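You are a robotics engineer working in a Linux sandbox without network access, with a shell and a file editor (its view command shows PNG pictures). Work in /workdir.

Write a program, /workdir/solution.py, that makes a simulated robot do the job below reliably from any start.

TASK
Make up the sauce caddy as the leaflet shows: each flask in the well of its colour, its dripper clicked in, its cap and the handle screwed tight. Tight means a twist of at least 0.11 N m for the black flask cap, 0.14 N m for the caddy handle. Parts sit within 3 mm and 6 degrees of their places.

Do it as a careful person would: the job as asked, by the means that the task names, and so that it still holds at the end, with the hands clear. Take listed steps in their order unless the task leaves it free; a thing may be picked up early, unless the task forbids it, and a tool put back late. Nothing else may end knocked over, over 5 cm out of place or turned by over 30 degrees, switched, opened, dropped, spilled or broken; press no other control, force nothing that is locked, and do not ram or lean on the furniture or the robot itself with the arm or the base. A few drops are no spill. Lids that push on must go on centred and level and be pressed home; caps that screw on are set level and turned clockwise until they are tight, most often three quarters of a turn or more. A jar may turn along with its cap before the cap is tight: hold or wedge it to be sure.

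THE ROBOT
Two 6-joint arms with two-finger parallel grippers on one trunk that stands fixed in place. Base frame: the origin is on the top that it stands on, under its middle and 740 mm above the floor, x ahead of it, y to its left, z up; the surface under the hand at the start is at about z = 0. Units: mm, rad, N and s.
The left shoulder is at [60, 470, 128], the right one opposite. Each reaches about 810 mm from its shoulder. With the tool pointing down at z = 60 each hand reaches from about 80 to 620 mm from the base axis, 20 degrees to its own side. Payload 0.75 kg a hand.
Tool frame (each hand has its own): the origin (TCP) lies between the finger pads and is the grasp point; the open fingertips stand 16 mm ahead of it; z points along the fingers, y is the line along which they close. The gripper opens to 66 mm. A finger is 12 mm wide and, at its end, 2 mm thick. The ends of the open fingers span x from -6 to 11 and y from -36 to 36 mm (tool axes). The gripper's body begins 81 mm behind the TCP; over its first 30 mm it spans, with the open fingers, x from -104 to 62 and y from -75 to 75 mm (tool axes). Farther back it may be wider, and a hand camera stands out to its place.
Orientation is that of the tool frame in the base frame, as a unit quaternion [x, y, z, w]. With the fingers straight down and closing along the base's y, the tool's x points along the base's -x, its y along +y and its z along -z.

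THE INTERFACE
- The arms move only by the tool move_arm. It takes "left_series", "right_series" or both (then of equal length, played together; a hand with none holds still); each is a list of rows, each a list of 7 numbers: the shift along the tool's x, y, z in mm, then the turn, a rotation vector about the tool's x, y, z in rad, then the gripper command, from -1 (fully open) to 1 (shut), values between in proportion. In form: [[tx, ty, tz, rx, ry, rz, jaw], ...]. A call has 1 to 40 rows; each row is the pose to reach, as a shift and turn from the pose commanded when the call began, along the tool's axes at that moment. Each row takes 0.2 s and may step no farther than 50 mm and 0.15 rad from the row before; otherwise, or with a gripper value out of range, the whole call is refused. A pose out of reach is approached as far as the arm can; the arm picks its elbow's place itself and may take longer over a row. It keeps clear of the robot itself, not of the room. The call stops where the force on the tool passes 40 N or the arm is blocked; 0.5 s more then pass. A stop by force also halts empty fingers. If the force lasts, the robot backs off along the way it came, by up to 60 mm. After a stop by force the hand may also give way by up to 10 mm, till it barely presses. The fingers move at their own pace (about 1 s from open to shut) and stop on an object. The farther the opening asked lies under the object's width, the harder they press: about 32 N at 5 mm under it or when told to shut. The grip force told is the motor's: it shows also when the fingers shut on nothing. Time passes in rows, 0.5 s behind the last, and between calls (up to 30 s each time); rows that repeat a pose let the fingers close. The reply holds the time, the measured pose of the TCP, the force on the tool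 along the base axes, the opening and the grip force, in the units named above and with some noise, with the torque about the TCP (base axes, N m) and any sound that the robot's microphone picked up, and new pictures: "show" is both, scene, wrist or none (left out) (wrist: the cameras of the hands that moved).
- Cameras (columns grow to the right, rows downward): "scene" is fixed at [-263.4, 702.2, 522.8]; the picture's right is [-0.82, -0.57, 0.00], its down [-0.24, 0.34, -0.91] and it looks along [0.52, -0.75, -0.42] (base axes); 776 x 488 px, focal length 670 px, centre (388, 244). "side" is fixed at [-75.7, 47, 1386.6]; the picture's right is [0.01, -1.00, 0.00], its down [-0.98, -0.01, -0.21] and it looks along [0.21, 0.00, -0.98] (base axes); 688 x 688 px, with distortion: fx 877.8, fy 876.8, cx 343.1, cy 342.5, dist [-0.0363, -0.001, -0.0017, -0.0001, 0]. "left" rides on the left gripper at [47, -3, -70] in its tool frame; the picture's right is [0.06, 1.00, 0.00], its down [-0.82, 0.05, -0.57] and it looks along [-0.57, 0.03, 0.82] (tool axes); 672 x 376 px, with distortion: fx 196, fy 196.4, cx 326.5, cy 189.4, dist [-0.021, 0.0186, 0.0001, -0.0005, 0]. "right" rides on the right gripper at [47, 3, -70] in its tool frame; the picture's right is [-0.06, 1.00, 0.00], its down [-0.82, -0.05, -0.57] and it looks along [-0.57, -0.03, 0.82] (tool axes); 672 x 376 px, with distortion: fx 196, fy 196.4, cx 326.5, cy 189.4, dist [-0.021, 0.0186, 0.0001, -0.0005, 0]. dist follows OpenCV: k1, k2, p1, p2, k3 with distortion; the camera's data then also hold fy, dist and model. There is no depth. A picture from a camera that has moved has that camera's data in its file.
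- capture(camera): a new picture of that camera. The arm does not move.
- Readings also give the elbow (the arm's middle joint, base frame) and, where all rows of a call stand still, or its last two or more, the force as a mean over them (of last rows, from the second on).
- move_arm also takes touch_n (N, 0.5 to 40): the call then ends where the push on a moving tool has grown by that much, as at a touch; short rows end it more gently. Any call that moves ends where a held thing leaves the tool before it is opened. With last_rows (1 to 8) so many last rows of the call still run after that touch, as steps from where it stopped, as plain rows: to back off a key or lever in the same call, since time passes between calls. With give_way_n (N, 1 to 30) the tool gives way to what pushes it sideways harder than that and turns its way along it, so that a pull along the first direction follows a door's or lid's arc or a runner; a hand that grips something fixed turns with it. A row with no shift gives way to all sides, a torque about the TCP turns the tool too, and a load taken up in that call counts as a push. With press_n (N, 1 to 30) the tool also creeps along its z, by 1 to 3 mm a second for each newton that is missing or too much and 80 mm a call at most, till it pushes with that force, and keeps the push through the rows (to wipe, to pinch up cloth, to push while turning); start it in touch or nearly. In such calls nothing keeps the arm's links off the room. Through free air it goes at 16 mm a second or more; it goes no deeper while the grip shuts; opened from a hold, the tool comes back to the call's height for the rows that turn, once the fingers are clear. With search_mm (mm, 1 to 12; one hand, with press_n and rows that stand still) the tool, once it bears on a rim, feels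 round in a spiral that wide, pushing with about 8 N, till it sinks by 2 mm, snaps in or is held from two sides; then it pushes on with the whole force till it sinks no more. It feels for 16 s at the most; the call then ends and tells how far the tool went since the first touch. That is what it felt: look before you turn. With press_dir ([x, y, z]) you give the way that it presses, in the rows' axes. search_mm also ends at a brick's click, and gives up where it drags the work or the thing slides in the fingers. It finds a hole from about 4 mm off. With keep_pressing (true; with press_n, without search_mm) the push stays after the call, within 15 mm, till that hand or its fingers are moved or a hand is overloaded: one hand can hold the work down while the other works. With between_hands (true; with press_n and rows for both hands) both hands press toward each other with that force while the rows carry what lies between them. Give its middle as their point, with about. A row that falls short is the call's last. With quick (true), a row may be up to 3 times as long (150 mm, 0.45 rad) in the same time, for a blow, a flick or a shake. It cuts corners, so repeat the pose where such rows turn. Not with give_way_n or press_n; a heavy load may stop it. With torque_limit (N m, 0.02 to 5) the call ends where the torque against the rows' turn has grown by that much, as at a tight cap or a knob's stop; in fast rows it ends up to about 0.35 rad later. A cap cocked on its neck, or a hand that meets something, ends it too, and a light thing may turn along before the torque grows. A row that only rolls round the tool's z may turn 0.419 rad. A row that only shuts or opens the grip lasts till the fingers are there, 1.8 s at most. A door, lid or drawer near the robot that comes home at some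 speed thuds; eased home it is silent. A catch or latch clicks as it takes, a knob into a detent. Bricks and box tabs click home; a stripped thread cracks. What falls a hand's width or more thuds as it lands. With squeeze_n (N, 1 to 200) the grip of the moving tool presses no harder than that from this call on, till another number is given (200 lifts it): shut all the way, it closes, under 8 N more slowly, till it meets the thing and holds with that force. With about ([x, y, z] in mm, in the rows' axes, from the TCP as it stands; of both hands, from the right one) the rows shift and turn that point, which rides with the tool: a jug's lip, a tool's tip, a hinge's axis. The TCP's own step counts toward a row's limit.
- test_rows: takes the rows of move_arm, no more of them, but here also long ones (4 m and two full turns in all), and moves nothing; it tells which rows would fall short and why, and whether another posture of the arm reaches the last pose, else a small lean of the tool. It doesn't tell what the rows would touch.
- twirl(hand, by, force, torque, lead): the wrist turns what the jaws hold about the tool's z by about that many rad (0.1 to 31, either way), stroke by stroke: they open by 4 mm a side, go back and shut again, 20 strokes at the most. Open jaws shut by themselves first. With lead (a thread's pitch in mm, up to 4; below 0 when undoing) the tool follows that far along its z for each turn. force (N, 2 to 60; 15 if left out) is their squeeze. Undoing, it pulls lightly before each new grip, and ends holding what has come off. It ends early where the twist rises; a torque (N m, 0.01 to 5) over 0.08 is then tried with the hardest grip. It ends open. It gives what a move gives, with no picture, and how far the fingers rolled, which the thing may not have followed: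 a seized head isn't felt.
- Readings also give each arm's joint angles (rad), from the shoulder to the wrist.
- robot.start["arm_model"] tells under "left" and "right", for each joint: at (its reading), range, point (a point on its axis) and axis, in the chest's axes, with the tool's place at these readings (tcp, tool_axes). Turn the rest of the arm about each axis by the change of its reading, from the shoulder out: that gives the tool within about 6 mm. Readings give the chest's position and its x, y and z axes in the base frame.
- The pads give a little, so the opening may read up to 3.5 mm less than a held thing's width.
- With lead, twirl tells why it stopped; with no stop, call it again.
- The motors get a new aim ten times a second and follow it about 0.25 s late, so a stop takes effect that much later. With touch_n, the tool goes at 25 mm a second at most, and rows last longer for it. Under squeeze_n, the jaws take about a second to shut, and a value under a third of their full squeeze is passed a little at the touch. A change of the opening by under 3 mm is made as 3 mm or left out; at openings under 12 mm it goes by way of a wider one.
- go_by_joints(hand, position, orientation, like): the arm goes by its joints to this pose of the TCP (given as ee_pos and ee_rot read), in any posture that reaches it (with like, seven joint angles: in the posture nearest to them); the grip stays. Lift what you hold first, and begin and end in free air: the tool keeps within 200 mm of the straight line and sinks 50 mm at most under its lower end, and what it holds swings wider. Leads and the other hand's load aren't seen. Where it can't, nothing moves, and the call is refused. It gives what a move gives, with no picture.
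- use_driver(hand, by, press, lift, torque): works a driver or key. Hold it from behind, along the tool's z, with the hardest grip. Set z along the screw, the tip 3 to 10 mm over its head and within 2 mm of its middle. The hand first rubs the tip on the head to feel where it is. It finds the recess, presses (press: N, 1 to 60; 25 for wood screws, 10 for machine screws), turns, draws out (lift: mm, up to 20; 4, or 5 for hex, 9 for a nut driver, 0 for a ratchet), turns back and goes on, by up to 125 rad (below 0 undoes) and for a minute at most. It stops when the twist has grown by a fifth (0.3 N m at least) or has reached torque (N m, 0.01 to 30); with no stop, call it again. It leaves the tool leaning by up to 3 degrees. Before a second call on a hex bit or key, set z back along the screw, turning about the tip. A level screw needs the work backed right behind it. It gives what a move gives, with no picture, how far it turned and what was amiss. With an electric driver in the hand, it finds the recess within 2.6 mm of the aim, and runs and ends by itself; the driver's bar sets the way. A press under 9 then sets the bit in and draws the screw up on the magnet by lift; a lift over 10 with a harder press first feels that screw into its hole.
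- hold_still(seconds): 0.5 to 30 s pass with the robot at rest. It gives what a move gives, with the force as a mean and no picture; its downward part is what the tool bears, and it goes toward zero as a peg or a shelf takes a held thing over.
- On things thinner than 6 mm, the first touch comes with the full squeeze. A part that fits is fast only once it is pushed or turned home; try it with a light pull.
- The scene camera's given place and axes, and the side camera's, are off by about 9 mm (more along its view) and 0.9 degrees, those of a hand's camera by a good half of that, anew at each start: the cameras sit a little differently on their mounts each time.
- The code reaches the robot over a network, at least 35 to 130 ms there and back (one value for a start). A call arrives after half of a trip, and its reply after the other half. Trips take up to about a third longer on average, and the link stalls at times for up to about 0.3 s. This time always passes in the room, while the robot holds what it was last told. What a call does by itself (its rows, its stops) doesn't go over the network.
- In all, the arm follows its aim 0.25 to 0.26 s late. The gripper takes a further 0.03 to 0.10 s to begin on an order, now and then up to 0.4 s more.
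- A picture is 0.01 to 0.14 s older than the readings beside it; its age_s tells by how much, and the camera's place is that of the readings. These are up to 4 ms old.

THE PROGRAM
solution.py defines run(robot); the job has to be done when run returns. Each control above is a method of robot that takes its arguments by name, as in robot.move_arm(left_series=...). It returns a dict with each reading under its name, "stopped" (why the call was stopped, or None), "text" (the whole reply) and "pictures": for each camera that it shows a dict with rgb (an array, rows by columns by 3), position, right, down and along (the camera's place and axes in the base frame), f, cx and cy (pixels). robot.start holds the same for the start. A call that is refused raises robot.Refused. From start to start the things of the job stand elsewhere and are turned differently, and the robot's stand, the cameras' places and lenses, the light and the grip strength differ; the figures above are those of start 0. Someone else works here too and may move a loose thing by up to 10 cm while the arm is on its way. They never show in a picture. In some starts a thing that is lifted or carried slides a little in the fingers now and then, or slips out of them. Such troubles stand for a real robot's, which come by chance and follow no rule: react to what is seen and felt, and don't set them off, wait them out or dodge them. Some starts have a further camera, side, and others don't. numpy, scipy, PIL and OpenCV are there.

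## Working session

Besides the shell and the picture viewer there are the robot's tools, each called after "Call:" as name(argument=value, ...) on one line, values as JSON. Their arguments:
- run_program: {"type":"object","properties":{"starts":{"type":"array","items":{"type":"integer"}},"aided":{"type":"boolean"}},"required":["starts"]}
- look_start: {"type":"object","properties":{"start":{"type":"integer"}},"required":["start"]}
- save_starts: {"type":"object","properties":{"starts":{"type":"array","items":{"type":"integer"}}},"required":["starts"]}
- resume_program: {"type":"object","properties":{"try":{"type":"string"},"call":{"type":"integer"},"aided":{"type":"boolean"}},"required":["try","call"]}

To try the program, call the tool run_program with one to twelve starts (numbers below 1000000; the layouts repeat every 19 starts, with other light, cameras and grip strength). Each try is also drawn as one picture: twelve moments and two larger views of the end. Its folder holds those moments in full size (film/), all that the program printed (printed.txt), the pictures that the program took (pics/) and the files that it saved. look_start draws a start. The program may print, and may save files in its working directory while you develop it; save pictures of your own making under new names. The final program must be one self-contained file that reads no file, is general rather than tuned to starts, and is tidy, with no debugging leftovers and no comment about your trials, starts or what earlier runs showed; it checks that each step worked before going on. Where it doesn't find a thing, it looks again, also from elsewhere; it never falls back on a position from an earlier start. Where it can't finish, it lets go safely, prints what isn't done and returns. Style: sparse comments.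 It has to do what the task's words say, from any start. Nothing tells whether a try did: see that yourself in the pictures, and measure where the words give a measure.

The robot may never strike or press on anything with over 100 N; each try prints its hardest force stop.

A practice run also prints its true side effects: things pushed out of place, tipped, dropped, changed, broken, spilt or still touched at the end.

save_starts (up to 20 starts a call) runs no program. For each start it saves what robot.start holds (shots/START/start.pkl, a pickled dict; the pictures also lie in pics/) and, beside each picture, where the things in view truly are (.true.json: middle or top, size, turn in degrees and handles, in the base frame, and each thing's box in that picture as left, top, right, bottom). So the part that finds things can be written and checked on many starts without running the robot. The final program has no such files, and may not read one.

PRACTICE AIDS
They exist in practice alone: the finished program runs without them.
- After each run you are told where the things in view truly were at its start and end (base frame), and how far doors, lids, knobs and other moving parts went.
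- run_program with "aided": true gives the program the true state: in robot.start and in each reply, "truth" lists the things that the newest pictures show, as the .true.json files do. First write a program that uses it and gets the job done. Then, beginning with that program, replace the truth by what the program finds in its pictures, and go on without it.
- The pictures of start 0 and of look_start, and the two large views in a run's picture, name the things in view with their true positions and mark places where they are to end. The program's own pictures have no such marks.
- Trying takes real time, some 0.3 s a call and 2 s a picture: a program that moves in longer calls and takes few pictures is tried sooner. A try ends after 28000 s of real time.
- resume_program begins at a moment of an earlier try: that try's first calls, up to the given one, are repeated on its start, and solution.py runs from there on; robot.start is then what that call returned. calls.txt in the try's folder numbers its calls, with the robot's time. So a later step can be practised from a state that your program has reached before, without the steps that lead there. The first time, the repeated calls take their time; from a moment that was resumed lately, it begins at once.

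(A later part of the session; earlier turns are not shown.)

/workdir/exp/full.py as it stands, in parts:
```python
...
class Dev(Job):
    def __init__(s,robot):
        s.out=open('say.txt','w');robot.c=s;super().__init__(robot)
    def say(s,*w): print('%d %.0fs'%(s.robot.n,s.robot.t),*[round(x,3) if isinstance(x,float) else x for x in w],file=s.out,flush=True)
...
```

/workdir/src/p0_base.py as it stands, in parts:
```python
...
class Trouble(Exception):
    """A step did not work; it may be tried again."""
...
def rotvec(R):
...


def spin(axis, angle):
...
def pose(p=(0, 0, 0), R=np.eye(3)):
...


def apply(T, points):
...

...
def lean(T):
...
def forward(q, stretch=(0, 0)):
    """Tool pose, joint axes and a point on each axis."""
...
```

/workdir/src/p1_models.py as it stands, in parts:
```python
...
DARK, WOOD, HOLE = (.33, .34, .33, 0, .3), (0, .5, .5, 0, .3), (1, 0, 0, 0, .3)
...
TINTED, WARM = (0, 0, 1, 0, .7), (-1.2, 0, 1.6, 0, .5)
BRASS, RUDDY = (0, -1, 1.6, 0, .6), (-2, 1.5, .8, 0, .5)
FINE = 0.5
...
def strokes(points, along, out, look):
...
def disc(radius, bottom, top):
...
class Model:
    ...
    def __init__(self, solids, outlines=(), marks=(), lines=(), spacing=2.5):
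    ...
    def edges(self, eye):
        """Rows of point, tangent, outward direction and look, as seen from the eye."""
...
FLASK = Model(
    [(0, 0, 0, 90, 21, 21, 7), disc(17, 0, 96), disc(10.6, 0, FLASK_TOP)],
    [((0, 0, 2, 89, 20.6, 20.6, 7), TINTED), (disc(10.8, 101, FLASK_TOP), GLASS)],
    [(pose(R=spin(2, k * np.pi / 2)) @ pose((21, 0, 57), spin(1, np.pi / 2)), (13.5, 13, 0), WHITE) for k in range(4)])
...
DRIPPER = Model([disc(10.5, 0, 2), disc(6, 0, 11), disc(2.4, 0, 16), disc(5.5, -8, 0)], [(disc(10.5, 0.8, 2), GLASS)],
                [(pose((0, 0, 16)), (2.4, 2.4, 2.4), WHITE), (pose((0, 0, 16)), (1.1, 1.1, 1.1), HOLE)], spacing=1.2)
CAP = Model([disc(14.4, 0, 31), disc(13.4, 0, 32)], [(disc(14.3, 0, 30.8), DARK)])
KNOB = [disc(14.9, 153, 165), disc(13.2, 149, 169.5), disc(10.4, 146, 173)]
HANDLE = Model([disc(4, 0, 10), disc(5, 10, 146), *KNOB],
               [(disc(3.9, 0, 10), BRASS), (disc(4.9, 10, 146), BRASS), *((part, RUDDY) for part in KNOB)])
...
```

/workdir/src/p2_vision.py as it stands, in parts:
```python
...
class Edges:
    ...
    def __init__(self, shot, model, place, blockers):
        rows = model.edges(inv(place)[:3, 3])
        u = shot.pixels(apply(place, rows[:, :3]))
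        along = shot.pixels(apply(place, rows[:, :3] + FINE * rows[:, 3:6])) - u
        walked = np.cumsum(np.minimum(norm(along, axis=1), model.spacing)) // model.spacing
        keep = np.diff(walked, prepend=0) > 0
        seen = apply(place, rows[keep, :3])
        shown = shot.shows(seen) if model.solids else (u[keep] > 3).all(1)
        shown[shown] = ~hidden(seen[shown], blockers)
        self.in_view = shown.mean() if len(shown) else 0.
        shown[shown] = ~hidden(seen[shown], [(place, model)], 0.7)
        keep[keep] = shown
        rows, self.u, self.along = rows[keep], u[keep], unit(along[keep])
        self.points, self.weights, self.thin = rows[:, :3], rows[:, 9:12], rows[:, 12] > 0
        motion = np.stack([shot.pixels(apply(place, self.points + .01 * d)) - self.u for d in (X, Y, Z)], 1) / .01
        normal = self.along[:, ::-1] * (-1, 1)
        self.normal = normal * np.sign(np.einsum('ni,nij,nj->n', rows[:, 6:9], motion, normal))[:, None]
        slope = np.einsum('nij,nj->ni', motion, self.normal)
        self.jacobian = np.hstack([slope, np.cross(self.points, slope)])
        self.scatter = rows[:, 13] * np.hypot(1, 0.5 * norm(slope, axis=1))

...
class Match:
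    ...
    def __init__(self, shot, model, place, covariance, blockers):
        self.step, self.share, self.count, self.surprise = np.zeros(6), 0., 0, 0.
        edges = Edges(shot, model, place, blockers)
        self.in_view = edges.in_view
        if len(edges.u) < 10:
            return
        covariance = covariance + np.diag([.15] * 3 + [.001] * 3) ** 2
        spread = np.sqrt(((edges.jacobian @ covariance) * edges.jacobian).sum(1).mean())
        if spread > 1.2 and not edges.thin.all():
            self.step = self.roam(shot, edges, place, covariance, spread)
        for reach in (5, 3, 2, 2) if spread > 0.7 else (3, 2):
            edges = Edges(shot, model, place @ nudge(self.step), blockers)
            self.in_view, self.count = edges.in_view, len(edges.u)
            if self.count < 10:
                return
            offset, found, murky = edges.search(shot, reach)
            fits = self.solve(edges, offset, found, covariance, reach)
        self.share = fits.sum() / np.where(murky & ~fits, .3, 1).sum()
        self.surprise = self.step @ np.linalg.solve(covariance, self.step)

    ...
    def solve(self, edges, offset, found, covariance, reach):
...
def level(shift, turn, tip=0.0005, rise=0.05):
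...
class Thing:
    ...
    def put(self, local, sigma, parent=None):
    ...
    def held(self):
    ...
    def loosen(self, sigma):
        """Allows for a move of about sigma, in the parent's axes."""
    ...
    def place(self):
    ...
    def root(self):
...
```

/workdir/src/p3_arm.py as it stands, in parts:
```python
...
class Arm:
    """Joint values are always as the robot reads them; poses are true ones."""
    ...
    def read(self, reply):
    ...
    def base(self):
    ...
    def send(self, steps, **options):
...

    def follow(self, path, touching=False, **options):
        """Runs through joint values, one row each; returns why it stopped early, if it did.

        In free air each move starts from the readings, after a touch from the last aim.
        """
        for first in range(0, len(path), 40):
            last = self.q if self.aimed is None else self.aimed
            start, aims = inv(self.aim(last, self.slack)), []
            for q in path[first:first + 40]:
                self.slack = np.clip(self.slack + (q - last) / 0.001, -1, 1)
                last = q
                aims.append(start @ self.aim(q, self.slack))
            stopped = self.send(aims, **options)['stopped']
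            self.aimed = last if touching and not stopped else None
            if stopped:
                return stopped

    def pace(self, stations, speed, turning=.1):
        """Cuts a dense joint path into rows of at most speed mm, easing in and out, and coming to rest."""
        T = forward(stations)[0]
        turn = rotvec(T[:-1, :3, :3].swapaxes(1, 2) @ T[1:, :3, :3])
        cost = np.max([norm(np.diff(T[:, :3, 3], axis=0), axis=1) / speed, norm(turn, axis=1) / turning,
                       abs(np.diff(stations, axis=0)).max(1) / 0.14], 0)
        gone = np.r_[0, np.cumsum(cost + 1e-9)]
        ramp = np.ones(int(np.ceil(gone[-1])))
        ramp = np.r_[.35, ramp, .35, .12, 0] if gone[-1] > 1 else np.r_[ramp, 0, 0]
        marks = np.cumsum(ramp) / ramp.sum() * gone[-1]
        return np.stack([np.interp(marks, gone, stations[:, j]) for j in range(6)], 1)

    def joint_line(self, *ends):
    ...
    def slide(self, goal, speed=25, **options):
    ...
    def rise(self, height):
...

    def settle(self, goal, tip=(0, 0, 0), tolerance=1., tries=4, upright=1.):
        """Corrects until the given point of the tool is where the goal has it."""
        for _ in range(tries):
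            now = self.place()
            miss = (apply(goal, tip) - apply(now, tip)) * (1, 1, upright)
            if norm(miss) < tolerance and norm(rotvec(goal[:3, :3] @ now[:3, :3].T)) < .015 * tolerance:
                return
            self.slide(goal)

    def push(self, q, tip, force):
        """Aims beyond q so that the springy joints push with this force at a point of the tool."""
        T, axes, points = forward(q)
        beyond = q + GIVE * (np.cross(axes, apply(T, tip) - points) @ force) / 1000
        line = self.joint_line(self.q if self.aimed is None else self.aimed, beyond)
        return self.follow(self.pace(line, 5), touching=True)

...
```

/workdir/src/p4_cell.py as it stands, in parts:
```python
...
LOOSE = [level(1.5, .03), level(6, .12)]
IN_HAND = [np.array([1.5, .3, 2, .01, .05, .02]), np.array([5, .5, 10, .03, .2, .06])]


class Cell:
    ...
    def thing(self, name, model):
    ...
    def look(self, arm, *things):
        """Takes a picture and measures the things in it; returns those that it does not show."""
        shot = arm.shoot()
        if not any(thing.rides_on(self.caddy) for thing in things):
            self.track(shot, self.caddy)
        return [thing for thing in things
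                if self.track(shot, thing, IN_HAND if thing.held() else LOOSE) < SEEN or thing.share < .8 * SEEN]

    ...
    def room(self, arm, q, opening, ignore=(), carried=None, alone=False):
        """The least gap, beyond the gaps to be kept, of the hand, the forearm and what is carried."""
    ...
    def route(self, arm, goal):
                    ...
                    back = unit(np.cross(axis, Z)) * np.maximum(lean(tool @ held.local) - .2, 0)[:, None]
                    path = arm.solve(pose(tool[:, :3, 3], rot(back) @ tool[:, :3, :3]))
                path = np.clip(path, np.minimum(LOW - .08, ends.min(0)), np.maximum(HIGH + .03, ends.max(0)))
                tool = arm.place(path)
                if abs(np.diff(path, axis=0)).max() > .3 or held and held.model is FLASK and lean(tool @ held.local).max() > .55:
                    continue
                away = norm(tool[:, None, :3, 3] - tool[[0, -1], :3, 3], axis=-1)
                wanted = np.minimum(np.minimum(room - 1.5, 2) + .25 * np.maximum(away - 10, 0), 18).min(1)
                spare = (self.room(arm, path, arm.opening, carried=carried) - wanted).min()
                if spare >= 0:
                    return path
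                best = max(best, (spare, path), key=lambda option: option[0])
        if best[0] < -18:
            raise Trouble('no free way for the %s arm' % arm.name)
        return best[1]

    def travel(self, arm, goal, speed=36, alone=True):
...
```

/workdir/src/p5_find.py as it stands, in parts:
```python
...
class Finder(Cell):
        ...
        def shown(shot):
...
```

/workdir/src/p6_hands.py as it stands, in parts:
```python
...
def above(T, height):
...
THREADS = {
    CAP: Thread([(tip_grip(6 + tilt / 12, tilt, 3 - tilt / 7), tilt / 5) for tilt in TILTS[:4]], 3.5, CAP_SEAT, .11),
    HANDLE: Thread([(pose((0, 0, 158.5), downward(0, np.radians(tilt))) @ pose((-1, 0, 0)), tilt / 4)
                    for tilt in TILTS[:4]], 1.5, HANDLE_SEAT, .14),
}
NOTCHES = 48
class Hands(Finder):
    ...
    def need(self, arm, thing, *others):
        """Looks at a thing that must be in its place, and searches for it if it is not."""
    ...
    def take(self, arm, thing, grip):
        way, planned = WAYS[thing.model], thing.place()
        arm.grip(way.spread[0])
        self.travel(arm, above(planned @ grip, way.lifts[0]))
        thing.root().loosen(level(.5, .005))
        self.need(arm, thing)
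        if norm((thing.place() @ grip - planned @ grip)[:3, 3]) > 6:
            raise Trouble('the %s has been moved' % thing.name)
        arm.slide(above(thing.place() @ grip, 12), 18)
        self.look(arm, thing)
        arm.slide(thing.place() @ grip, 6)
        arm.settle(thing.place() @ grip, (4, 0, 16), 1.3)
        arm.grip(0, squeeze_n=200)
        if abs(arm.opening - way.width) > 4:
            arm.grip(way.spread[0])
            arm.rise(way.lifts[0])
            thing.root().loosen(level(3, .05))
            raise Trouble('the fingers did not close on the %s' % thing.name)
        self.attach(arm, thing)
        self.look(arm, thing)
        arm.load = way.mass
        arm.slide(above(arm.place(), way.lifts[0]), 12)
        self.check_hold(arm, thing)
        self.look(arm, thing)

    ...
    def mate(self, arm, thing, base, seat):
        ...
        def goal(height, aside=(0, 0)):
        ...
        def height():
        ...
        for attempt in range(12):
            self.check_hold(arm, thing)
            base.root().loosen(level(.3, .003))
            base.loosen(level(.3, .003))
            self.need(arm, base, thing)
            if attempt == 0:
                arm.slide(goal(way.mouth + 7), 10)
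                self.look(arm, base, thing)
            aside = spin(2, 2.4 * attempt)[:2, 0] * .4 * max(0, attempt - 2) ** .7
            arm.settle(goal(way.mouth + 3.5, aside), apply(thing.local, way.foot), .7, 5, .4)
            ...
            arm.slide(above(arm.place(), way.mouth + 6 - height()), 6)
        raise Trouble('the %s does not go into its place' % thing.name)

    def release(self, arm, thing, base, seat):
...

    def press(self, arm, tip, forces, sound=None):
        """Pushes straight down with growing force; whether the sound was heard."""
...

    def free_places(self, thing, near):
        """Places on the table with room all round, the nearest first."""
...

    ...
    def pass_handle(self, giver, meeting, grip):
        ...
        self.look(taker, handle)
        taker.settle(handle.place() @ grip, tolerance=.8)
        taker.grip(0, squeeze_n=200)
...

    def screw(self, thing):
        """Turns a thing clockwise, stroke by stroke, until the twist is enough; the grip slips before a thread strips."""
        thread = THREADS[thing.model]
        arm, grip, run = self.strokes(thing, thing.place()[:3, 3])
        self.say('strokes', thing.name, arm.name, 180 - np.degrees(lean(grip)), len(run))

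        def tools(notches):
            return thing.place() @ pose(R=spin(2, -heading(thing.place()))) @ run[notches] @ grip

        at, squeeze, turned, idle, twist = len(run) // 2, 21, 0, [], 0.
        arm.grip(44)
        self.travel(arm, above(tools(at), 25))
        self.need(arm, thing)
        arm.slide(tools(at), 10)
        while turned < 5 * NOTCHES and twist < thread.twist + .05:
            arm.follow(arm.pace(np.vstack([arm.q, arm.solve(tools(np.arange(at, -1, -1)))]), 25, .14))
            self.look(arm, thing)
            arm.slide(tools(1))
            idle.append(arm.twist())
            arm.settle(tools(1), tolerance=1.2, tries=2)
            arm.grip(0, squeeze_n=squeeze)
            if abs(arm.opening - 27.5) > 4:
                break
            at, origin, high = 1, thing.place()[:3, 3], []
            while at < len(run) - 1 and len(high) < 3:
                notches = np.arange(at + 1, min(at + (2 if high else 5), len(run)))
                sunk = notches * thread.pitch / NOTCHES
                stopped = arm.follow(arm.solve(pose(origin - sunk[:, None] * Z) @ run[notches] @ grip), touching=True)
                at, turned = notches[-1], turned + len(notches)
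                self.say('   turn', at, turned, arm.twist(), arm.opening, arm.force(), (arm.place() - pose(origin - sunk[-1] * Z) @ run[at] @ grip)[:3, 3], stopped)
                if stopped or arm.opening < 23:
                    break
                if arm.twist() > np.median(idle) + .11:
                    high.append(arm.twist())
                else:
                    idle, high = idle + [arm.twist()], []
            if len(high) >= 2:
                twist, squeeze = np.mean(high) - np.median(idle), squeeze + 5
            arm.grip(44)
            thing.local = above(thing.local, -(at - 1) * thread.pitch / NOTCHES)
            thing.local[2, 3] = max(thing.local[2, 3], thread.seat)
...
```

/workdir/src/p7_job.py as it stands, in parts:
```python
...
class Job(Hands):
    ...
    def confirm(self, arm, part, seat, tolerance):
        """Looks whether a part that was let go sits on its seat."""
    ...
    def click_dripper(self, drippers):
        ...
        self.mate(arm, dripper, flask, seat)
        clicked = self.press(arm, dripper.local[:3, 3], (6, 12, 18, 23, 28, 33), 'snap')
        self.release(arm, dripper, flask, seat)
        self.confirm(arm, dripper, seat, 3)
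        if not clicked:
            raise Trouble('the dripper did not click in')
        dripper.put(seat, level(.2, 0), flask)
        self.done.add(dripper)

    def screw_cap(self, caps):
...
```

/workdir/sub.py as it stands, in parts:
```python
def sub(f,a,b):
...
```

```bash
cd /workdir && cat > /tmp/ed.py <<'EOF'
exec(open('/workdir/sub.py').read())
sub('src/p1_models.py',"BRASS, RUDDY = (0, -1, 1.6, 0, .6), (-2, 1.5, .8, 0, .5)","BRASS, RUDDY, BLACK = (0, -1, 1.6, 0, .6), (-2, 1.5, .8, 0, .5), (1.2, .5, -.7, 0, .3)")
sub('src/p1_models.py',"[(disc(14.3, 0, 30.8), DARK)]","[(disc(14.3, 0, 30.8), BLACK)]")
sub('src/p2_vision.py',"        self.in_view = shown.mean() if len(shown) else 0.\n","")
sub('src/p2_vision.py',"        self.in_view = edges.in_view\n","")
sub('src/p2_vision.py',"self.in_view, self.count = edges.in_view, len(edges.u)","self.count = len(edges.u)")
s=open('/workdir/src/p3_arm.py').read()
a=s.index('    def follow(');b=s.index('    def pace(')
s=s[:a]+'''    def follow(self, path, touching=False, onset=.001, **options):
        """Runs through joint values, one row each; returns why it stopped early, if it did.

        In free air each move starts from the readings, after a touch from the last aim.
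        A joint's aim leads by its friction once it has gone by the onset.
        """
        path = list(path)
        while path:
            last = self.q if self.aimed is None else self.aimed
            aims = [self.aim(last, self.slack)]
            while path and len(aims) <= 40:
                slack = np.clip(self.slack + (path[0] - last) / onset, -1, 1)
                aim = self.aim(path[0], slack)
                step = inv(aims[-1]) @ aim
                size = max(norm(step[:3, 3]) / 48, norm(rotvec(step[:3, :3])) / .145)
                if size > 1:
                    path.insert(0, last + (path[0] - last) / np.ceil(size))
                else:
                    last, self.slack = path.pop(0), slack
                    aims.append(aim)
            stopped = self.send(inv(aims[0]) @ aims[1:], **options)['stopped']
            self.aimed = last if touching and not stopped else None
            if stopped:
                return stopped

'''+s[b:]
a=s.index('    def settle(');b=s.index('    def push(')
s=s[:a]+'''    def trim(self, tip, shift, touching=False):
        """Shifts a point of the tool a little by the wrist and, for height, the shoulder; the other joints stay stuck."""
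        start = self.q if self.aimed is None else self.aimed
        joints, rows = ([1, 3, 4, 5], [0, 1, 2, 3]) if shift[2] else ([3, 4, 5], [0, 1, 3])
        q, target = start.copy(), apply(forward(start)[0], tip) + shift
        for _ in range(2):
            T, axes, points = forward(q)
            J = np.c_[np.cross(axes, apply(T, tip) - points), 200 * axes[:, 2]].T
            q[joints] += np.linalg.lstsq(J[rows][:, joints], np.r_[target - apply(T, tip), 0][rows], .02)[0]
        before = self.q
        self.follow(self.pace(self.joint_line(start, q), 4), touching)
        self.log('trim', self.name, shift, apply(forward(self.q)[0], tip) - target, 1000 * (q - start), 1000 * (self.q - q))

    def log(self, *words):
        pass

    def settle(self, goal, tip=(0, 0, 0), tolerance=1., upright=2.):
        """Corrects until a point of the tool is where the goal has it, within tolerance sideways and upright in height."""
        for attempt in range(6):
            now = self.place()
            miss = apply(goal, tip) - apply(now, tip)
            if attempt < 2 and (norm(miss[:2]) > 4 or abs(miss[2]) > 8 or norm(rotvec(goal[:3, :3] @ now[:3, :3].T)) > .03):
                self.slide(goal)
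            elif abs(miss[2]) > upright and attempt < 4:
                self.trim(tip, miss)
            elif norm(miss[:2]) > tolerance:
                self.trim(tip, miss * (1, 1, 0))
            else:
                return

'''+s[b:]
open('/workdir/src/p3_arm.py','w').write(s)

# routes
sub('src/p4_cell.py','''                spare = (self.room(arm, path, arm.opening, carried=carried) - wanted).min()
                if spare >= 0:
                    return path
                best = max(best, (spare, path), key=lambda option: option[0])
        if best[0] < -18:
''','''                gaps = self.room(arm, path, arm.opening, carried=carried)
                if (gaps >= wanted).all():
                    return path
                if (gaps > np.minimum(wanted, -1)).all():
                    best = max(best, ((gaps - wanted).min(), path), key=lambda option: option[0])
        if best[1] is None:
''')
sub('src/p4_cell.py','''IN_HAND = [np.array([1.5, .3, 2, .01, .05, .02]), np.array([5, .5, 10, .03, .2, .06])]
''','''SLID = np.array([1.5, .3, 2, .01, .05, .02])
IN_HAND = {DRIPPER: [SLID / 2], CAP: [SLID], FLASK: [SLID, 4 * SLID], HANDLE: [SLID, 4 * SLID]}
''')
sub('src/p4_cell.py','IN_HAND if thing.held()','IN_HAND[thing.model] if thing.held()')

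s=open('/workdir/src/p6_hands.py').read()
a=s.index("            aside = spin(2, 2.4");b=s.index("        raise Trouble('the %s does not go into")
s=s[:a]+'''            aside = spin(2, 2.4 * attempt)[:2, 0] * .4 * max(0, attempt - 1) ** .7
            foot = apply(thing.local, way.foot)
            arm.settle(goal(way.mouth + 4, aside), foot, .4, 2.2)
            before = (thing.place() - base.place() @ seat)[:3, 3]
            for shift in (apply(goal(way.mouth - 6, aside), foot) - apply(arm.place(), foot), -3.5 * Z):
                arm.trim(foot, shift, touching=True)
                self.say('mate', thing.name, attempt, before - way.mouth * Z, apply(arm.place(), foot) - apply(goal(way.mouth), foot), arm.force())
                if height() < way.mouth - 3.6:
                    return goal
                if arm.force()[2] > 5.5:
                    break
            arm.slide(above(arm.place(), way.mouth + 7 - height()), 6)
'''+s[b:]
s=s.replace("arm.settle(thing.place() @ grip, (4, 0, 16), 1.3)","arm.settle(thing.place() @ grip, (4, 0, 16), .8, 1.3)")
s=s.replace("taker.settle(handle.place() @ grip, tolerance=.8)","taker.settle(handle.place() @ grip)")
a=s.index('    def press(');b=s.index('    def free_places(')
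s=s[:a]+'''    def press(self, arm, tip, forces):
        """Pushes straight down with growing force until something snaps; whether it did."""
        q, start, side = arm.q, apply(arm.place(), tip), np.zeros(3)
        for force in forces:
            stopped = arm.push(q, tip, side - force * Z)
            gone, snapped = apply(arm.place(), tip) - start, 'snap' in arm.reply['text']
            side -= .3 * gone * (1, 1, 0)
            if snapped or stopped or gone[2] < -8:
                break
        self.say('press', force, gone, arm.force(), snapped, stopped)
        arm.push(q, tip, np.zeros(3))
        return snapped

'''+s[b:]
a=s.index('    def screw(')
s=s[:a]+'''    def screw(self, thing):
        """Turns a thing clockwise, stroke by stroke, until the twist is enough; the grip slips before a thread strips."""
        thread = THREADS[thing.model]
        arm, grip, run = self.strokes(thing, thing.place()[:3, 3])
        self.say('strokes', thing.name, arm.name, 180 - np.degrees(lean(grip)), len(run))
        head = grip[2, 3] * Z

        def tools(notches):
            return pose(apply(thing.place(), head) - head) @ run[notches] @ grip

        at, turned, idle, twist = len(run) // 2, 0, [], 0.
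        arm.grip(44)
        self.travel(arm, above(tools(at), 25))
        self.need(arm, thing)
        arm.slide(tools(at), 10)
        while turned < 5 * NOTCHES and twist < thread.twist + .05:
            arm.follow(arm.pace(np.vstack([arm.q, arm.solve(tools(np.arange(at, -1, -1)))]), 25, .14))
            self.look(arm, thing)
            arm.slide(tools(1))
            idle.append(arm.twist())
            arm.settle(tools(1), tolerance=.8)
            arm.grip(0, squeeze_n=22)
            if abs(arm.opening - 27.5) > 4:
                break
            at, axis, start, high = 1, pose(apply(thing.place(), head)), arm.place(), []
            while at < len(run) - 1 and len(high) < 3:
                notches = np.arange(at + 1, min(at + (2 if high else 9), len(run)))
                gone = (notches - 1) / NOTCHES
                path = axis @ pose(-gone[:, None] * thread.pitch * Z, spin(2, -2 * np.pi * gone)) @ inv(axis) @ start
                limit = {} if high else {'torque_limit': .07}
                stopped = arm.follow(arm.solve(path), touching=True, onset=.008, **limit)
                reached = notches[norm((path - arm.place())[:, :3, :3], axis=(1, 2)).argmin()]
                at, turned = reached, turned + reached - at
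                self.say('   turn', at, turned, arm.twist(), arm.opening, arm.force(), (arm.place() - path[reached - notches[0]])[:3, 3], stopped)
                if arm.opening < 23:
                    break
                if stopped or high or arm.twist() > np.median(idle) + .11:
                    high.append(arm.twist())
                else:
                    idle.append(arm.twist())
            if high:
                twist = max(high) - np.median(idle)
            arm.grip(44)
            thing.local = above(thing.local, -(at - 1) * thread.pitch / NOTCHES)
            thing.local[2, 3] = max(thing.local[2, 3], thread.seat)
            thing.root().loosen(level(.5, .005))
            thing.parent.loosen(level(.4, .01))
            thing.loosen(level(.2, 0, .005, .8))
            self.say(' stroke', turned, twist, np.median(idle), thing.local[:3, 3])
        arm.rise(25)
        self.need(arm, thing)
        self.say('screwed', thing.local[:3, 3], np.degrees(lean(thing.local)))
        if twist < thread.twist + .05 or thing.local[2, 3] > thread.seat + 2.8:
            raise Trouble('the %s is not screwed tight' % thing.name)
'''
open('/workdir/src/p6_hands.py','w').write(s)
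sub('src/p7_job.py','''        clicked = self.press(arm, dripper.local[:3, 3], (6, 12, 18, 23, 28, 33), 'snap')
        self.release(arm, dripper, flask, seat)
        self.confirm(arm, dripper, seat, 3)
        if not clicked:
            raise Trouble('the dripper did not click in')
        dripper.put(seat, level(.2, 0), flask)
        self.done.add(dripper)
''','''        if not self.press(arm, dripper.local[:3, 3], (6, 12, 18, 23, 28, 33)):
            arm.rise(25)
            raise Trouble('the dripper did not click in')
        self.release(arm, dripper, flask, seat)
        self.done.add(dripper)
        self.confirm(arm, dripper, seat, 3)
        dripper.put(seat, level(.2, 0), flask)
''')
sub('exp/full.py',"s.out=open('say.txt','w');robot.c=s;super().__init__(robot)","s.out=open('say.txt','w');robot.c=s;Arm.log=staticmethod(lambda *w:s.say('       ',*w));super().__init__(robot)")
EOF
python /tmp/ed.py; python build.py exp/full.py; awk '$1>=715 && $1<=880' runs/023_start46/say.txt | sed 's/| [a-z ]* n[0-9]* [0-9.]* su[0-9]* \[[^]]*\] \(|\)/\1/g' | grep -v 'look [01].[0-9]* caddy' | cut -c1-170
```

```text
719 1115s    turn 5 46 0.56 27.0 [-5.4 -6.7 -0.5] [-5.58  2.55 -0.23] None
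720 1116s    turn 6 47 0.49 27.7 [-5.1 -5.8  0.2] [-7.16  3.83  0.41] None
721 1117s    turn 7 48 0.24 27.0 [-3.  -1.2 -0.1] [-7.7   5.63  0.5 ] None
722 1118s  stroke 48 0.33 0.1 [  0.14  -0.05 111.85]
724 1120s screwed [  0.17  -0.04 111.83] 1.641
724 1120s OK screw_cap
727 1126s       look 0.69 handle n248 0.69 su6 [0.2 1.4 0.2]
729 1128s       look 0.66 handle n312 0.66 su3 [ 0.2  0.5 -0.7]
732 1131s       look 0.71 handle n225 0.71 su18 [ 0.1  2.6 -1.6]
734 1134s       look 0.74 SLACK 1.5 handle n231 0.74 su9 [-2.8 -1.8 -0.8]
734 1134s TROUBLE screw_handle no place to put the handle down < screw_handle:1494 relay:1301 set_down:1280
734 1134s TROUBLE screw_handle the handle cannot be brought to its place in this grip < screw_handle:1498 mate:1209
736 1137s       look 0.83 handle n229 0.83 su2 [ 0.4 -0.2 -1. ]
741 1144s       look 0.86 handle n254 0.86 su6 [-0.3 -2.   5. ]
741 1144s OK tidy_up
744 1147s       look 0.86 handle n257 0.86 su0 [0.  0.1 0.4]
746 1149s       look 0.81 handle n315 0.81 su1 [-0.1 -0.4 -0.2]
749 1152s       look 0.78 handle n235 0.78 su1 [ 0.1  0.6 -1.7]
751 1155s       look 0.84 handle n237 0.84 su1 [ 0.  -0.  -0.3]
753 1158s       look 0.81 handle n239 0.81 su0 [-0.  -0.1 -0.2]
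758 1165s       look 0.82 handle n260 0.82 su4 [ 0.2 -2.5  2.7]
762 1177s       look 0.82 handle n215 0.82 su6 [-0.2  0.1 -1.8]
764 1179s       look 0.83 handle n257 0.83 su0 [ 0.1  0.1 -0. ]
770 1186s       look 0.84 handle n220 0.84 su2 [-0.2 -1.2 -0.9]
772 1189s       look 0.86 handle n220 0.86 su0 [0.1 0.  0. ]
775 1199s       look 0.86 handle n218 0.86 su1 [0.1 0.1 0.1]
778 1204s       look 0.23 yellow n38 0.76 su3 [-2.2 -0.7 -0.8] | cap n27 1.00 su25 [0.4 1.6 1.2]
778 1204s       look 0.61 handle n165 0.61 su12 [-0.6  0.9  0.7]
780 1207s       look 0.31 yellow n14 0.86 su5 [-1.5  0.3 -0.2] | cap n16 1.00 su13 [0.6 1.  0.5]
780 1207s       look 0.52 handle n225 0.52 su1 [0.2 0.1 0.3]
782 1209s       look 0.89 cap n62 0.87 su11 [1.1 0.7 1. ] | cap n12 1.00 su3 [-0.1 -0.4 -0.2]
782 1209s       look 0.49 handle n250 0.49 su7 [ 0.5 -0.2 -0. ]
786 1214s       look 0.74 handle n212 0.74 su4 [ 1.1 -1.  -1.2]
787 1214s       look 0.83 yellow n11 0.64 su1 [0.2 0.2 0.1] | cap n14 1.00 su2 [-0.1 -0.3 -0.1]
787 1214s       look 0.77 handle n177 0.77 su5 [-1.3  0.5  0.9]
790 1224s       look 0.28 handle n175 0.28 su1 [ 0.  -0.   0.3]
792 1226s       look 0.32 handle n176 0.32 su2 [-0.1 -0.1  0.3]
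798 1234s mate handle 0 [0.2  2.22 2.89] [0.   1.84 0.34] [ 5.3 10.6  7.5]
800 1235s       look 0.30 handle n174 0.30 su2 [ 0.2 -0.1  0.4]
806 1244s mate handle 1 [-0.61  1.09  3.81] [0.2  2.57 0.25] [ 4.8 10.2  5.4]
807 1246s mate handle 1 [-0.61  1.09  3.81] [1.75 4.36 0.31] [ 2.9  7.2 13.4]
809 1247s       look 0.38 handle n176 0.38 su2 [ 0.1 -0.   0.5]
815 1255s mate handle 2 [ 1.6  -2.45  4.79] [0.3  4.14 0.15] [ 5.9 10.9  8.1]
817 1256s       look 0.33 handle n175 0.33 su3 [-0.   0.   0.5]
823 1264s mate handle 3 [-1.46  3.66  5.72] [-1.67  2.5   0.26] [1.2 4.7 3.9]
824 1266s mate handle 3 [-1.46  3.66  5.72] [-0.77  3.18  0.29] [ 2.4  5.1 12.9]
826 1268s       look 0.30 handle n175 0.30 su4 [0.1 0.  0.6]
832 1276s mate handle 4 [1.95 0.13 4.57] [ 1.44  2.7  -3.18] [ 7.7 11.4  4.1]
833 1278s mate handle 4 [1.95 0.13 4.57] [-0.16  0.71 -6.79] [ 5.7 10.5  4.8]
860 1320s TROUBLE screw_handle the handle was not where it had been < screw_handle:1502 confirm:1449 need:1160
860 1320s strokes handle right 0.0 34
```

```bash
cd /workdir && wc -l src/*.py exp/full.py && cat src/p0_base.py src/p1_models.py
```

```text
  141 src/p0_base.py
  110 src/p1_models.py
  267 src/p2_vision.py
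  200 src/p3_arm.py
  209 src/p4_cell.py
  169 src/p5_find.py
  341 src/p6_hands.py
  142 src/p7_job.py
   51 exp/full.py
 1630 total
"""Makes up the sauce caddy: flasks, drippers, caps and handle, in the leaflet's order.

The hand cameras track edge models of the parts. One Kalman filter holds the places of the
parts together with the errors of both arms, so every look also calibrates the arm.
"""
import copy

import cv2
import numpy as np
from numpy.linalg import inv, norm
from scipy import ndimage
from scipy.optimize import linear_sum_assignment
from scipy.spatial.transform import Rotation

X, Y, Z = np.eye(3)


class Trouble(Exception):
    """A step did not work; it may be tried again."""


# ---------------------------------------------------------------- geometry

def rot(vector):
    return Rotation.from_rotvec(vector).as_matrix()


def rotvec(R):
    return Rotation.from_matrix(R).as_rotvec()


def spin(axis, angle):
    angle = np.asarray(angle, float)
    i, j = (axis + 1) % 3, (axis + 2) % 3
    R = np.zeros(angle.shape + (3, 3))
    R[..., axis, axis] = 1
    R[..., i, i] = R[..., j, j] = np.cos(angle)
    R[..., j, i], R[..., i, j] = np.sin(angle), -np.sin(angle)
    return R


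def pose(p=(0, 0, 0), R=np.eye(3)):
    p = np.asarray(p, float)
    T = np.zeros(np.broadcast_shapes(p.shape[:-1], R.shape[:-2]) + (4, 4))
    T[..., :3, :3], T[..., :3, 3], T[..., 3, 3] = R, p, 1
    return T


def apply(T, points):
    points = np.asarray(points, float)
    if points.ndim == 1:
        return T[..., :3, :3] @ points + T[..., :3, 3]
    return points @ T[..., :3, :3].swapaxes(-1, -2) + T[..., None, :3, 3]


def nudge(step):
    return pose(step[:3], rot(step[3:]))


def twists(T):
    """Turns a small shift and turn in the frame T into a twist about the base origin."""
    R = T[:3, :3]
    return np.block([[R, np.cross(T[:3, 3], R.T).T], [0 * R, R]])


def unit(v):
    return v / (norm(v, axis=-1, keepdims=True) + 1e-12)


def wrap(angle, period=2 * np.pi):
    return (angle + period / 2) % period - period / 2


def heading(T):
    return np.arctan2(T[1, 0], T[0, 0])


def lean(T):
    return np.arccos(np.clip(T[..., 2, 2], -1, 1))


def downward(yaw, tilt=0.):
    """Tool pointing down with its camera looking toward yaw; tilt swings the fingers that way."""
    return spin(2, yaw) @ spin(1, np.pi - np.asarray(tilt))


def distance(solids, points):
    """Signed distance to upright rounded blocks, each (x, y, bottom, top, half x, half y, radius)."""
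    best = np.full(points.shape[:-1], np.inf)
    for x, y, bottom, top, hx, hy, radius in solids:
        a, b = abs(points[..., 0] - x) - hx + radius, abs(points[..., 1] - y) - hy + radius
        side = np.hypot(np.maximum(a, 0), np.maximum(b, 0)) + np.minimum(np.maximum(a, b), 0) - radius
        end = np.maximum(bottom - points[..., 2], points[..., 2] - top)
        best = np.minimum(best, np.hypot(np.maximum(side, 0), np.maximum(end, 0))
                          + np.minimum(np.maximum(side, end), 0))
    return best


# ---------------------------------------------------------------- arm kinematics, from the shoulder

UPPER, BEND, FORE, HAND = 305.85, 0.19595, 300., 199.8
LEAST_FOLD = 0.25
LOW = np.array([-2.6, -1.7, 0.3, -2.9, 0.2, -2.95])
HIGH = np.array([2.6, 1.15, 2.95, 2.9, 2.12, 2.95])


def forward(q, stretch=(0, 0)):
    """Tool pose, joint axes and a point on each axis."""
    waist = spin(2, q[..., 0])
    elbow = (waist @ spin(1, q[..., 1] + BEND))[..., 2] * (UPPER + stretch[0])
    fore = waist @ spin(1, q[..., 1] + q[..., 2])
    wrist = elbow + fore[..., 2] * (FORE + stretch[1])
    rolled = fore @ spin(2, q[..., 3])
    R = rolled @ spin(1, q[..., 4]) @ spin(2, q[..., 5])
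    axes = [waist[..., 2], waist[..., 1], waist[..., 1], fore[..., 2], rolled[..., 1], R[..., 2]]
    points = [0 * elbow, 0 * elbow, elbow, wrist, wrist, wrist]
    return pose(wrist + R[..., 2] * HAND, R), np.stack(axes, -2), np.stack(points, -2)


def inverse(T, stretch=(0, 0), least_fold=0.):
    upper, fore = UPPER + stretch[0], FORE + stretch[1]
    x, y, z = np.moveaxis(T[..., :3, 3] - T[..., :3, 2] * HAND, -1, 0)
    out = np.hypot(x, y)
    fold = np.arccos(np.clip((out ** 2 + z ** 2 - upper ** 2 - fore ** 2) / (2 * upper * fore), -1, np.cos(least_fold)))
    waist = np.arctan2(y, x)
    shoulder = np.arctan2(out, z) - np.arctan2(fore * np.sin(fold), upper + fore * np.cos(fold)) - BEND
    M = (spin(2, waist) @ spin(1, shoulder + fold + BEND)).swapaxes(-1, -2) @ T[..., :3, :3]
    return np.stack([waist, shoulder, fold + BEND, np.arctan2(M[..., 1, 2], M[..., 0, 2]), lean(M),
                     np.arctan2(M[..., 2, 1], -M[..., 2, 0])], -1)


def gravity(q, load=0.):
    """Torque of the arm's weight at each joint, N m."""
    T, axes, points = forward(q)
    elbow, wrist = points[..., 2, :], points[..., 3, :]
    masses = [(0.79, 0.7 * elbow, 1), (0.73, 0.37 * elbow + 0.63 * wrist, 2),
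              (0.8, apply(T, (-8, 0, -95)), 5), (load, T[..., :3, 3], 5)]
    return sum(9.81e-3 * mass * (np.cross(Z, at[..., None, :] - points) * axes).sum(-1) * (np.arange(6) <= last)
               for mass, at, last in masses)


# ---------------------------------------------------------------- shapes of the parts

# How an edge looks: weights on (outside - inside) of R, G, B; whether it is a thin line; its scatter in px.
DARK, WOOD, HOLE = (.33, .34, .33, 0, .3), (0, .5, .5, 0, .3), (1, 0, 0, 0, .3)
WHITE, GLASS, LINE = (0, 0, -1, 0, .3), (0, 0, -.9, 0, .7), (0, 0, 1, 1, .3)
TINTED, WARM = (0, 0, 1, 0, .7), (-1.2, 0, 1.6, 0, .5)
BRASS, RUDDY, BLACK = (0, -1, 1.6, 0, .6), (-2, 1.5, .8, 0, .5), (1.2, .5, -.7, 0, .3)
FINE = 0.5


def segment(a, b, trim=0.):
    a, b = np.array(a, float), np.array(b, float)
    along = unit(b - a)
    return a + np.arange(trim + FINE / 2, norm(b - a) - trim, FINE)[:, None] * along, along


def perimeter(hx, hy, radius):
    """Points round a rounded rectangle, with their outward normals."""
    points, normals = [], []
    for k in range(4):
        a, b = ((hx, hy), (hy, hx))[k % 2]
        run = np.arange(radius - b + FINE / 2, b - radius, FINE)
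        count = int(radius * np.pi / 2 / FINE)
        angle = np.r_[0 * run, (np.arange(count) + .5) * np.pi / 2 / max(count, 1)]
        n = spin(2, angle)[..., 0]
        p = np.c_[0 * angle + a - radius, np.r_[run, np.full(count, b - radius)], 0 * angle] + radius * n
        points.append(p @ spin(2, k * np.pi / 2).T)
        normals.append(n @ spin(2, k * np.pi / 2).T)
    return np.vstack(points), np.vstack(normals)


def strokes(points, along, out, look):
    return np.hstack([np.broadcast_to(part, (len(points), np.shape(part)[-1])) for part in (points, along, out, look)])


def disc(radius, bottom, top):
    return 0, 0, bottom, top, radius, radius, radius


class Model:
    """Solids for hiding and clearance; outlines and flat marks for tracking."""

    def __init__(self, solids, outlines=(), marks=(), lines=(), spacing=2.5):
        self.solids, self.lines, self.spacing = solids, [np.zeros((0, 14)), *lines], spacing
        self.outlines = [(solid, *perimeter(*solid[4:]), look) for solid, look in outlines]
        self.marks = []
        for place, size, look in marks:
            p, n = perimeter(*size)
            R = place[:3, :3]
            self.marks.append((place, strokes(apply(place, p), np.cross(Z, n) @ R.T, n @ R.T, look)))
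        corners = np.array([(x + s * hx, y + s * hy, z) for x, y, low, high, hx, hy, _ in solids
                            for s, z in ((-1, low), (1, high))] or [(0, 0, 0)])
        self.middle = (corners.min(0) + corners.max(0)) / 2
        self.size = norm(corners.max(0) - self.middle)

    def edges(self, eye):
        """Rows of point, tangent, outward direction and look, as seen from the eye."""
        found = self.lines + [mark for place, mark in self.marks
                              if unit(eye - place[:3, 3]) @ place[:3, 2] > 0.1]
        for (x, y, bottom, top, *_), p, n, look in self.outlines:
            p = p + (x, y, 0)
            facing = ((eye - p) * n).sum(1) > 0
            for z, up in ((bottom, -1), (top, 1)):
                rim = facing != (up * (eye[2] - z) > 0)
                found.append(strokes(p[rim] + z * Z, np.cross(Z, n[rim]), n[rim] + up * Z, look))
            for i in np.flatnonzero(facing != np.roll(facing, 1)):
                corner = (p[i] + p[i - 1]) / 2
                found.append(strokes(*segment(corner + bottom * Z, corner + top * Z), n[i] + n[i - 1], look))
        return np.vstack(found)


def finger_model(opening):
    lines = []
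    for side in (-1, 1):
        y = side * (opening / 2 - 0.13)
        lines += [strokes(*segment((9.38, y + side * 1.415, 16), (17.4, y + side * 16.6, -22), 3), X + Z, DARK),
                  strokes(*segment((-0.56, y, 16), (9.38, y, 16), 1.5), -side * Y, DARK),
                  strokes(*segment((-0.56, y, 16), (-15.14, y + side * 3.5, -30), 3), -side * Y, DARK)]
    return Model([], lines=lines)


WELLS = {'red': (-37, 37), 'yellow': (37, 37), 'green': (-37, -37), 'brown': (37, -37)}
CADDY_TOP, WELL_FLOOR = 40., 8.
FLASK_TOP, CAP_REST, CAP_SEAT, HANDLE_REST, HANDLE_SEAT = 124., 118., 111., 33.5, 30.
SOCKETS = [pose((x, 0, 30)) for x in (-84, -42, 0, 42)]

CADDY = Model(
    [(0, 0, 0, CADDY_TOP, 74, 74, 0)], [((0, 0, 0, CADDY_TOP, 74, 74, 0), WOOD)],
    [(pose((x, y, CADDY_TOP)), (21.8, 21.8, 0), HOLE) for x, y in WELLS.values()]
    + [(pose((x, np.sign(y) * 66.9, CADDY_TOP + .2)), (15.8, 4.9, 0), LINE) for x, y in WELLS.values()]
    + [(pose((0, 0, CADDY_TOP)), (4.3, 4.3, 4.3), HOLE)])
FLASK = Model(
    [(0, 0, 0, 90, 21, 21, 7), disc(17, 0, 96), disc(10.6, 0, FLASK_TOP)],
    [((0, 0, 2, 89, 20.6, 20.6, 7), TINTED), (disc(10.8, 101, FLASK_TOP), GLASS)],
    [(pose(R=spin(2, k * np.pi / 2)) @ pose((21, 0, 57), spin(1, np.pi / 2)), (13.5, 13, 0), WHITE) for k in range(4)])
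HOLDER = Model(
    [(0, 0, 0, 5, 104.5, 28, 0), (0, 0, 0, 30, 104.5, 17, 0)],
    [((0, 0, 0, 5, 104.5, 28, 0), WARM), ((0, 0, 5, 30, 104.5, 17, 0), WARM)],
    [(pose((84, 0, 30)), (5, 5, 5), HOLE)])
DRIPPER = Model([disc(10.5, 0, 2), disc(6, 0, 11), disc(2.4, 0, 16), disc(5.5, -8, 0)], [(disc(10.5, 0.8, 2), GLASS)],
                [(pose((0, 0, 16)), (2.4, 2.4, 2.4), WHITE), (pose((0, 0, 16)), (1.1, 1.1, 1.1), HOLE)], spacing=1.2)
CAP = Model([disc(14.4, 0, 31), disc(13.4, 0, 32)], [(disc(14.3, 0, 30.8), BLACK)])
KNOB = [disc(14.9, 153, 165), disc(13.2, 149, 169.5), disc(10.4, 146, 173)]
HANDLE = Model([disc(4, 0, 10), disc(5, 10, 146), *KNOB],
               [(disc(3.9, 0, 10), BRASS), (disc(4.9, 10, 146), BRASS), *((part, RUDDY) for part in KNOB)])
LYING = pose((0, 0, 10), spin(1, np.radians(86))) @ pose((0, 0, -86.5))
LEAFLET = Model([(0, 60, 0, 298, 215, 60, 0)])
OTHER_HAND = Model([(4, 0, -40, 16, 20, 54, 0), (0, 0, -81, -40, 32, 75, 0), (-21, 0, -260, -70, 83, 75, 0)])
```

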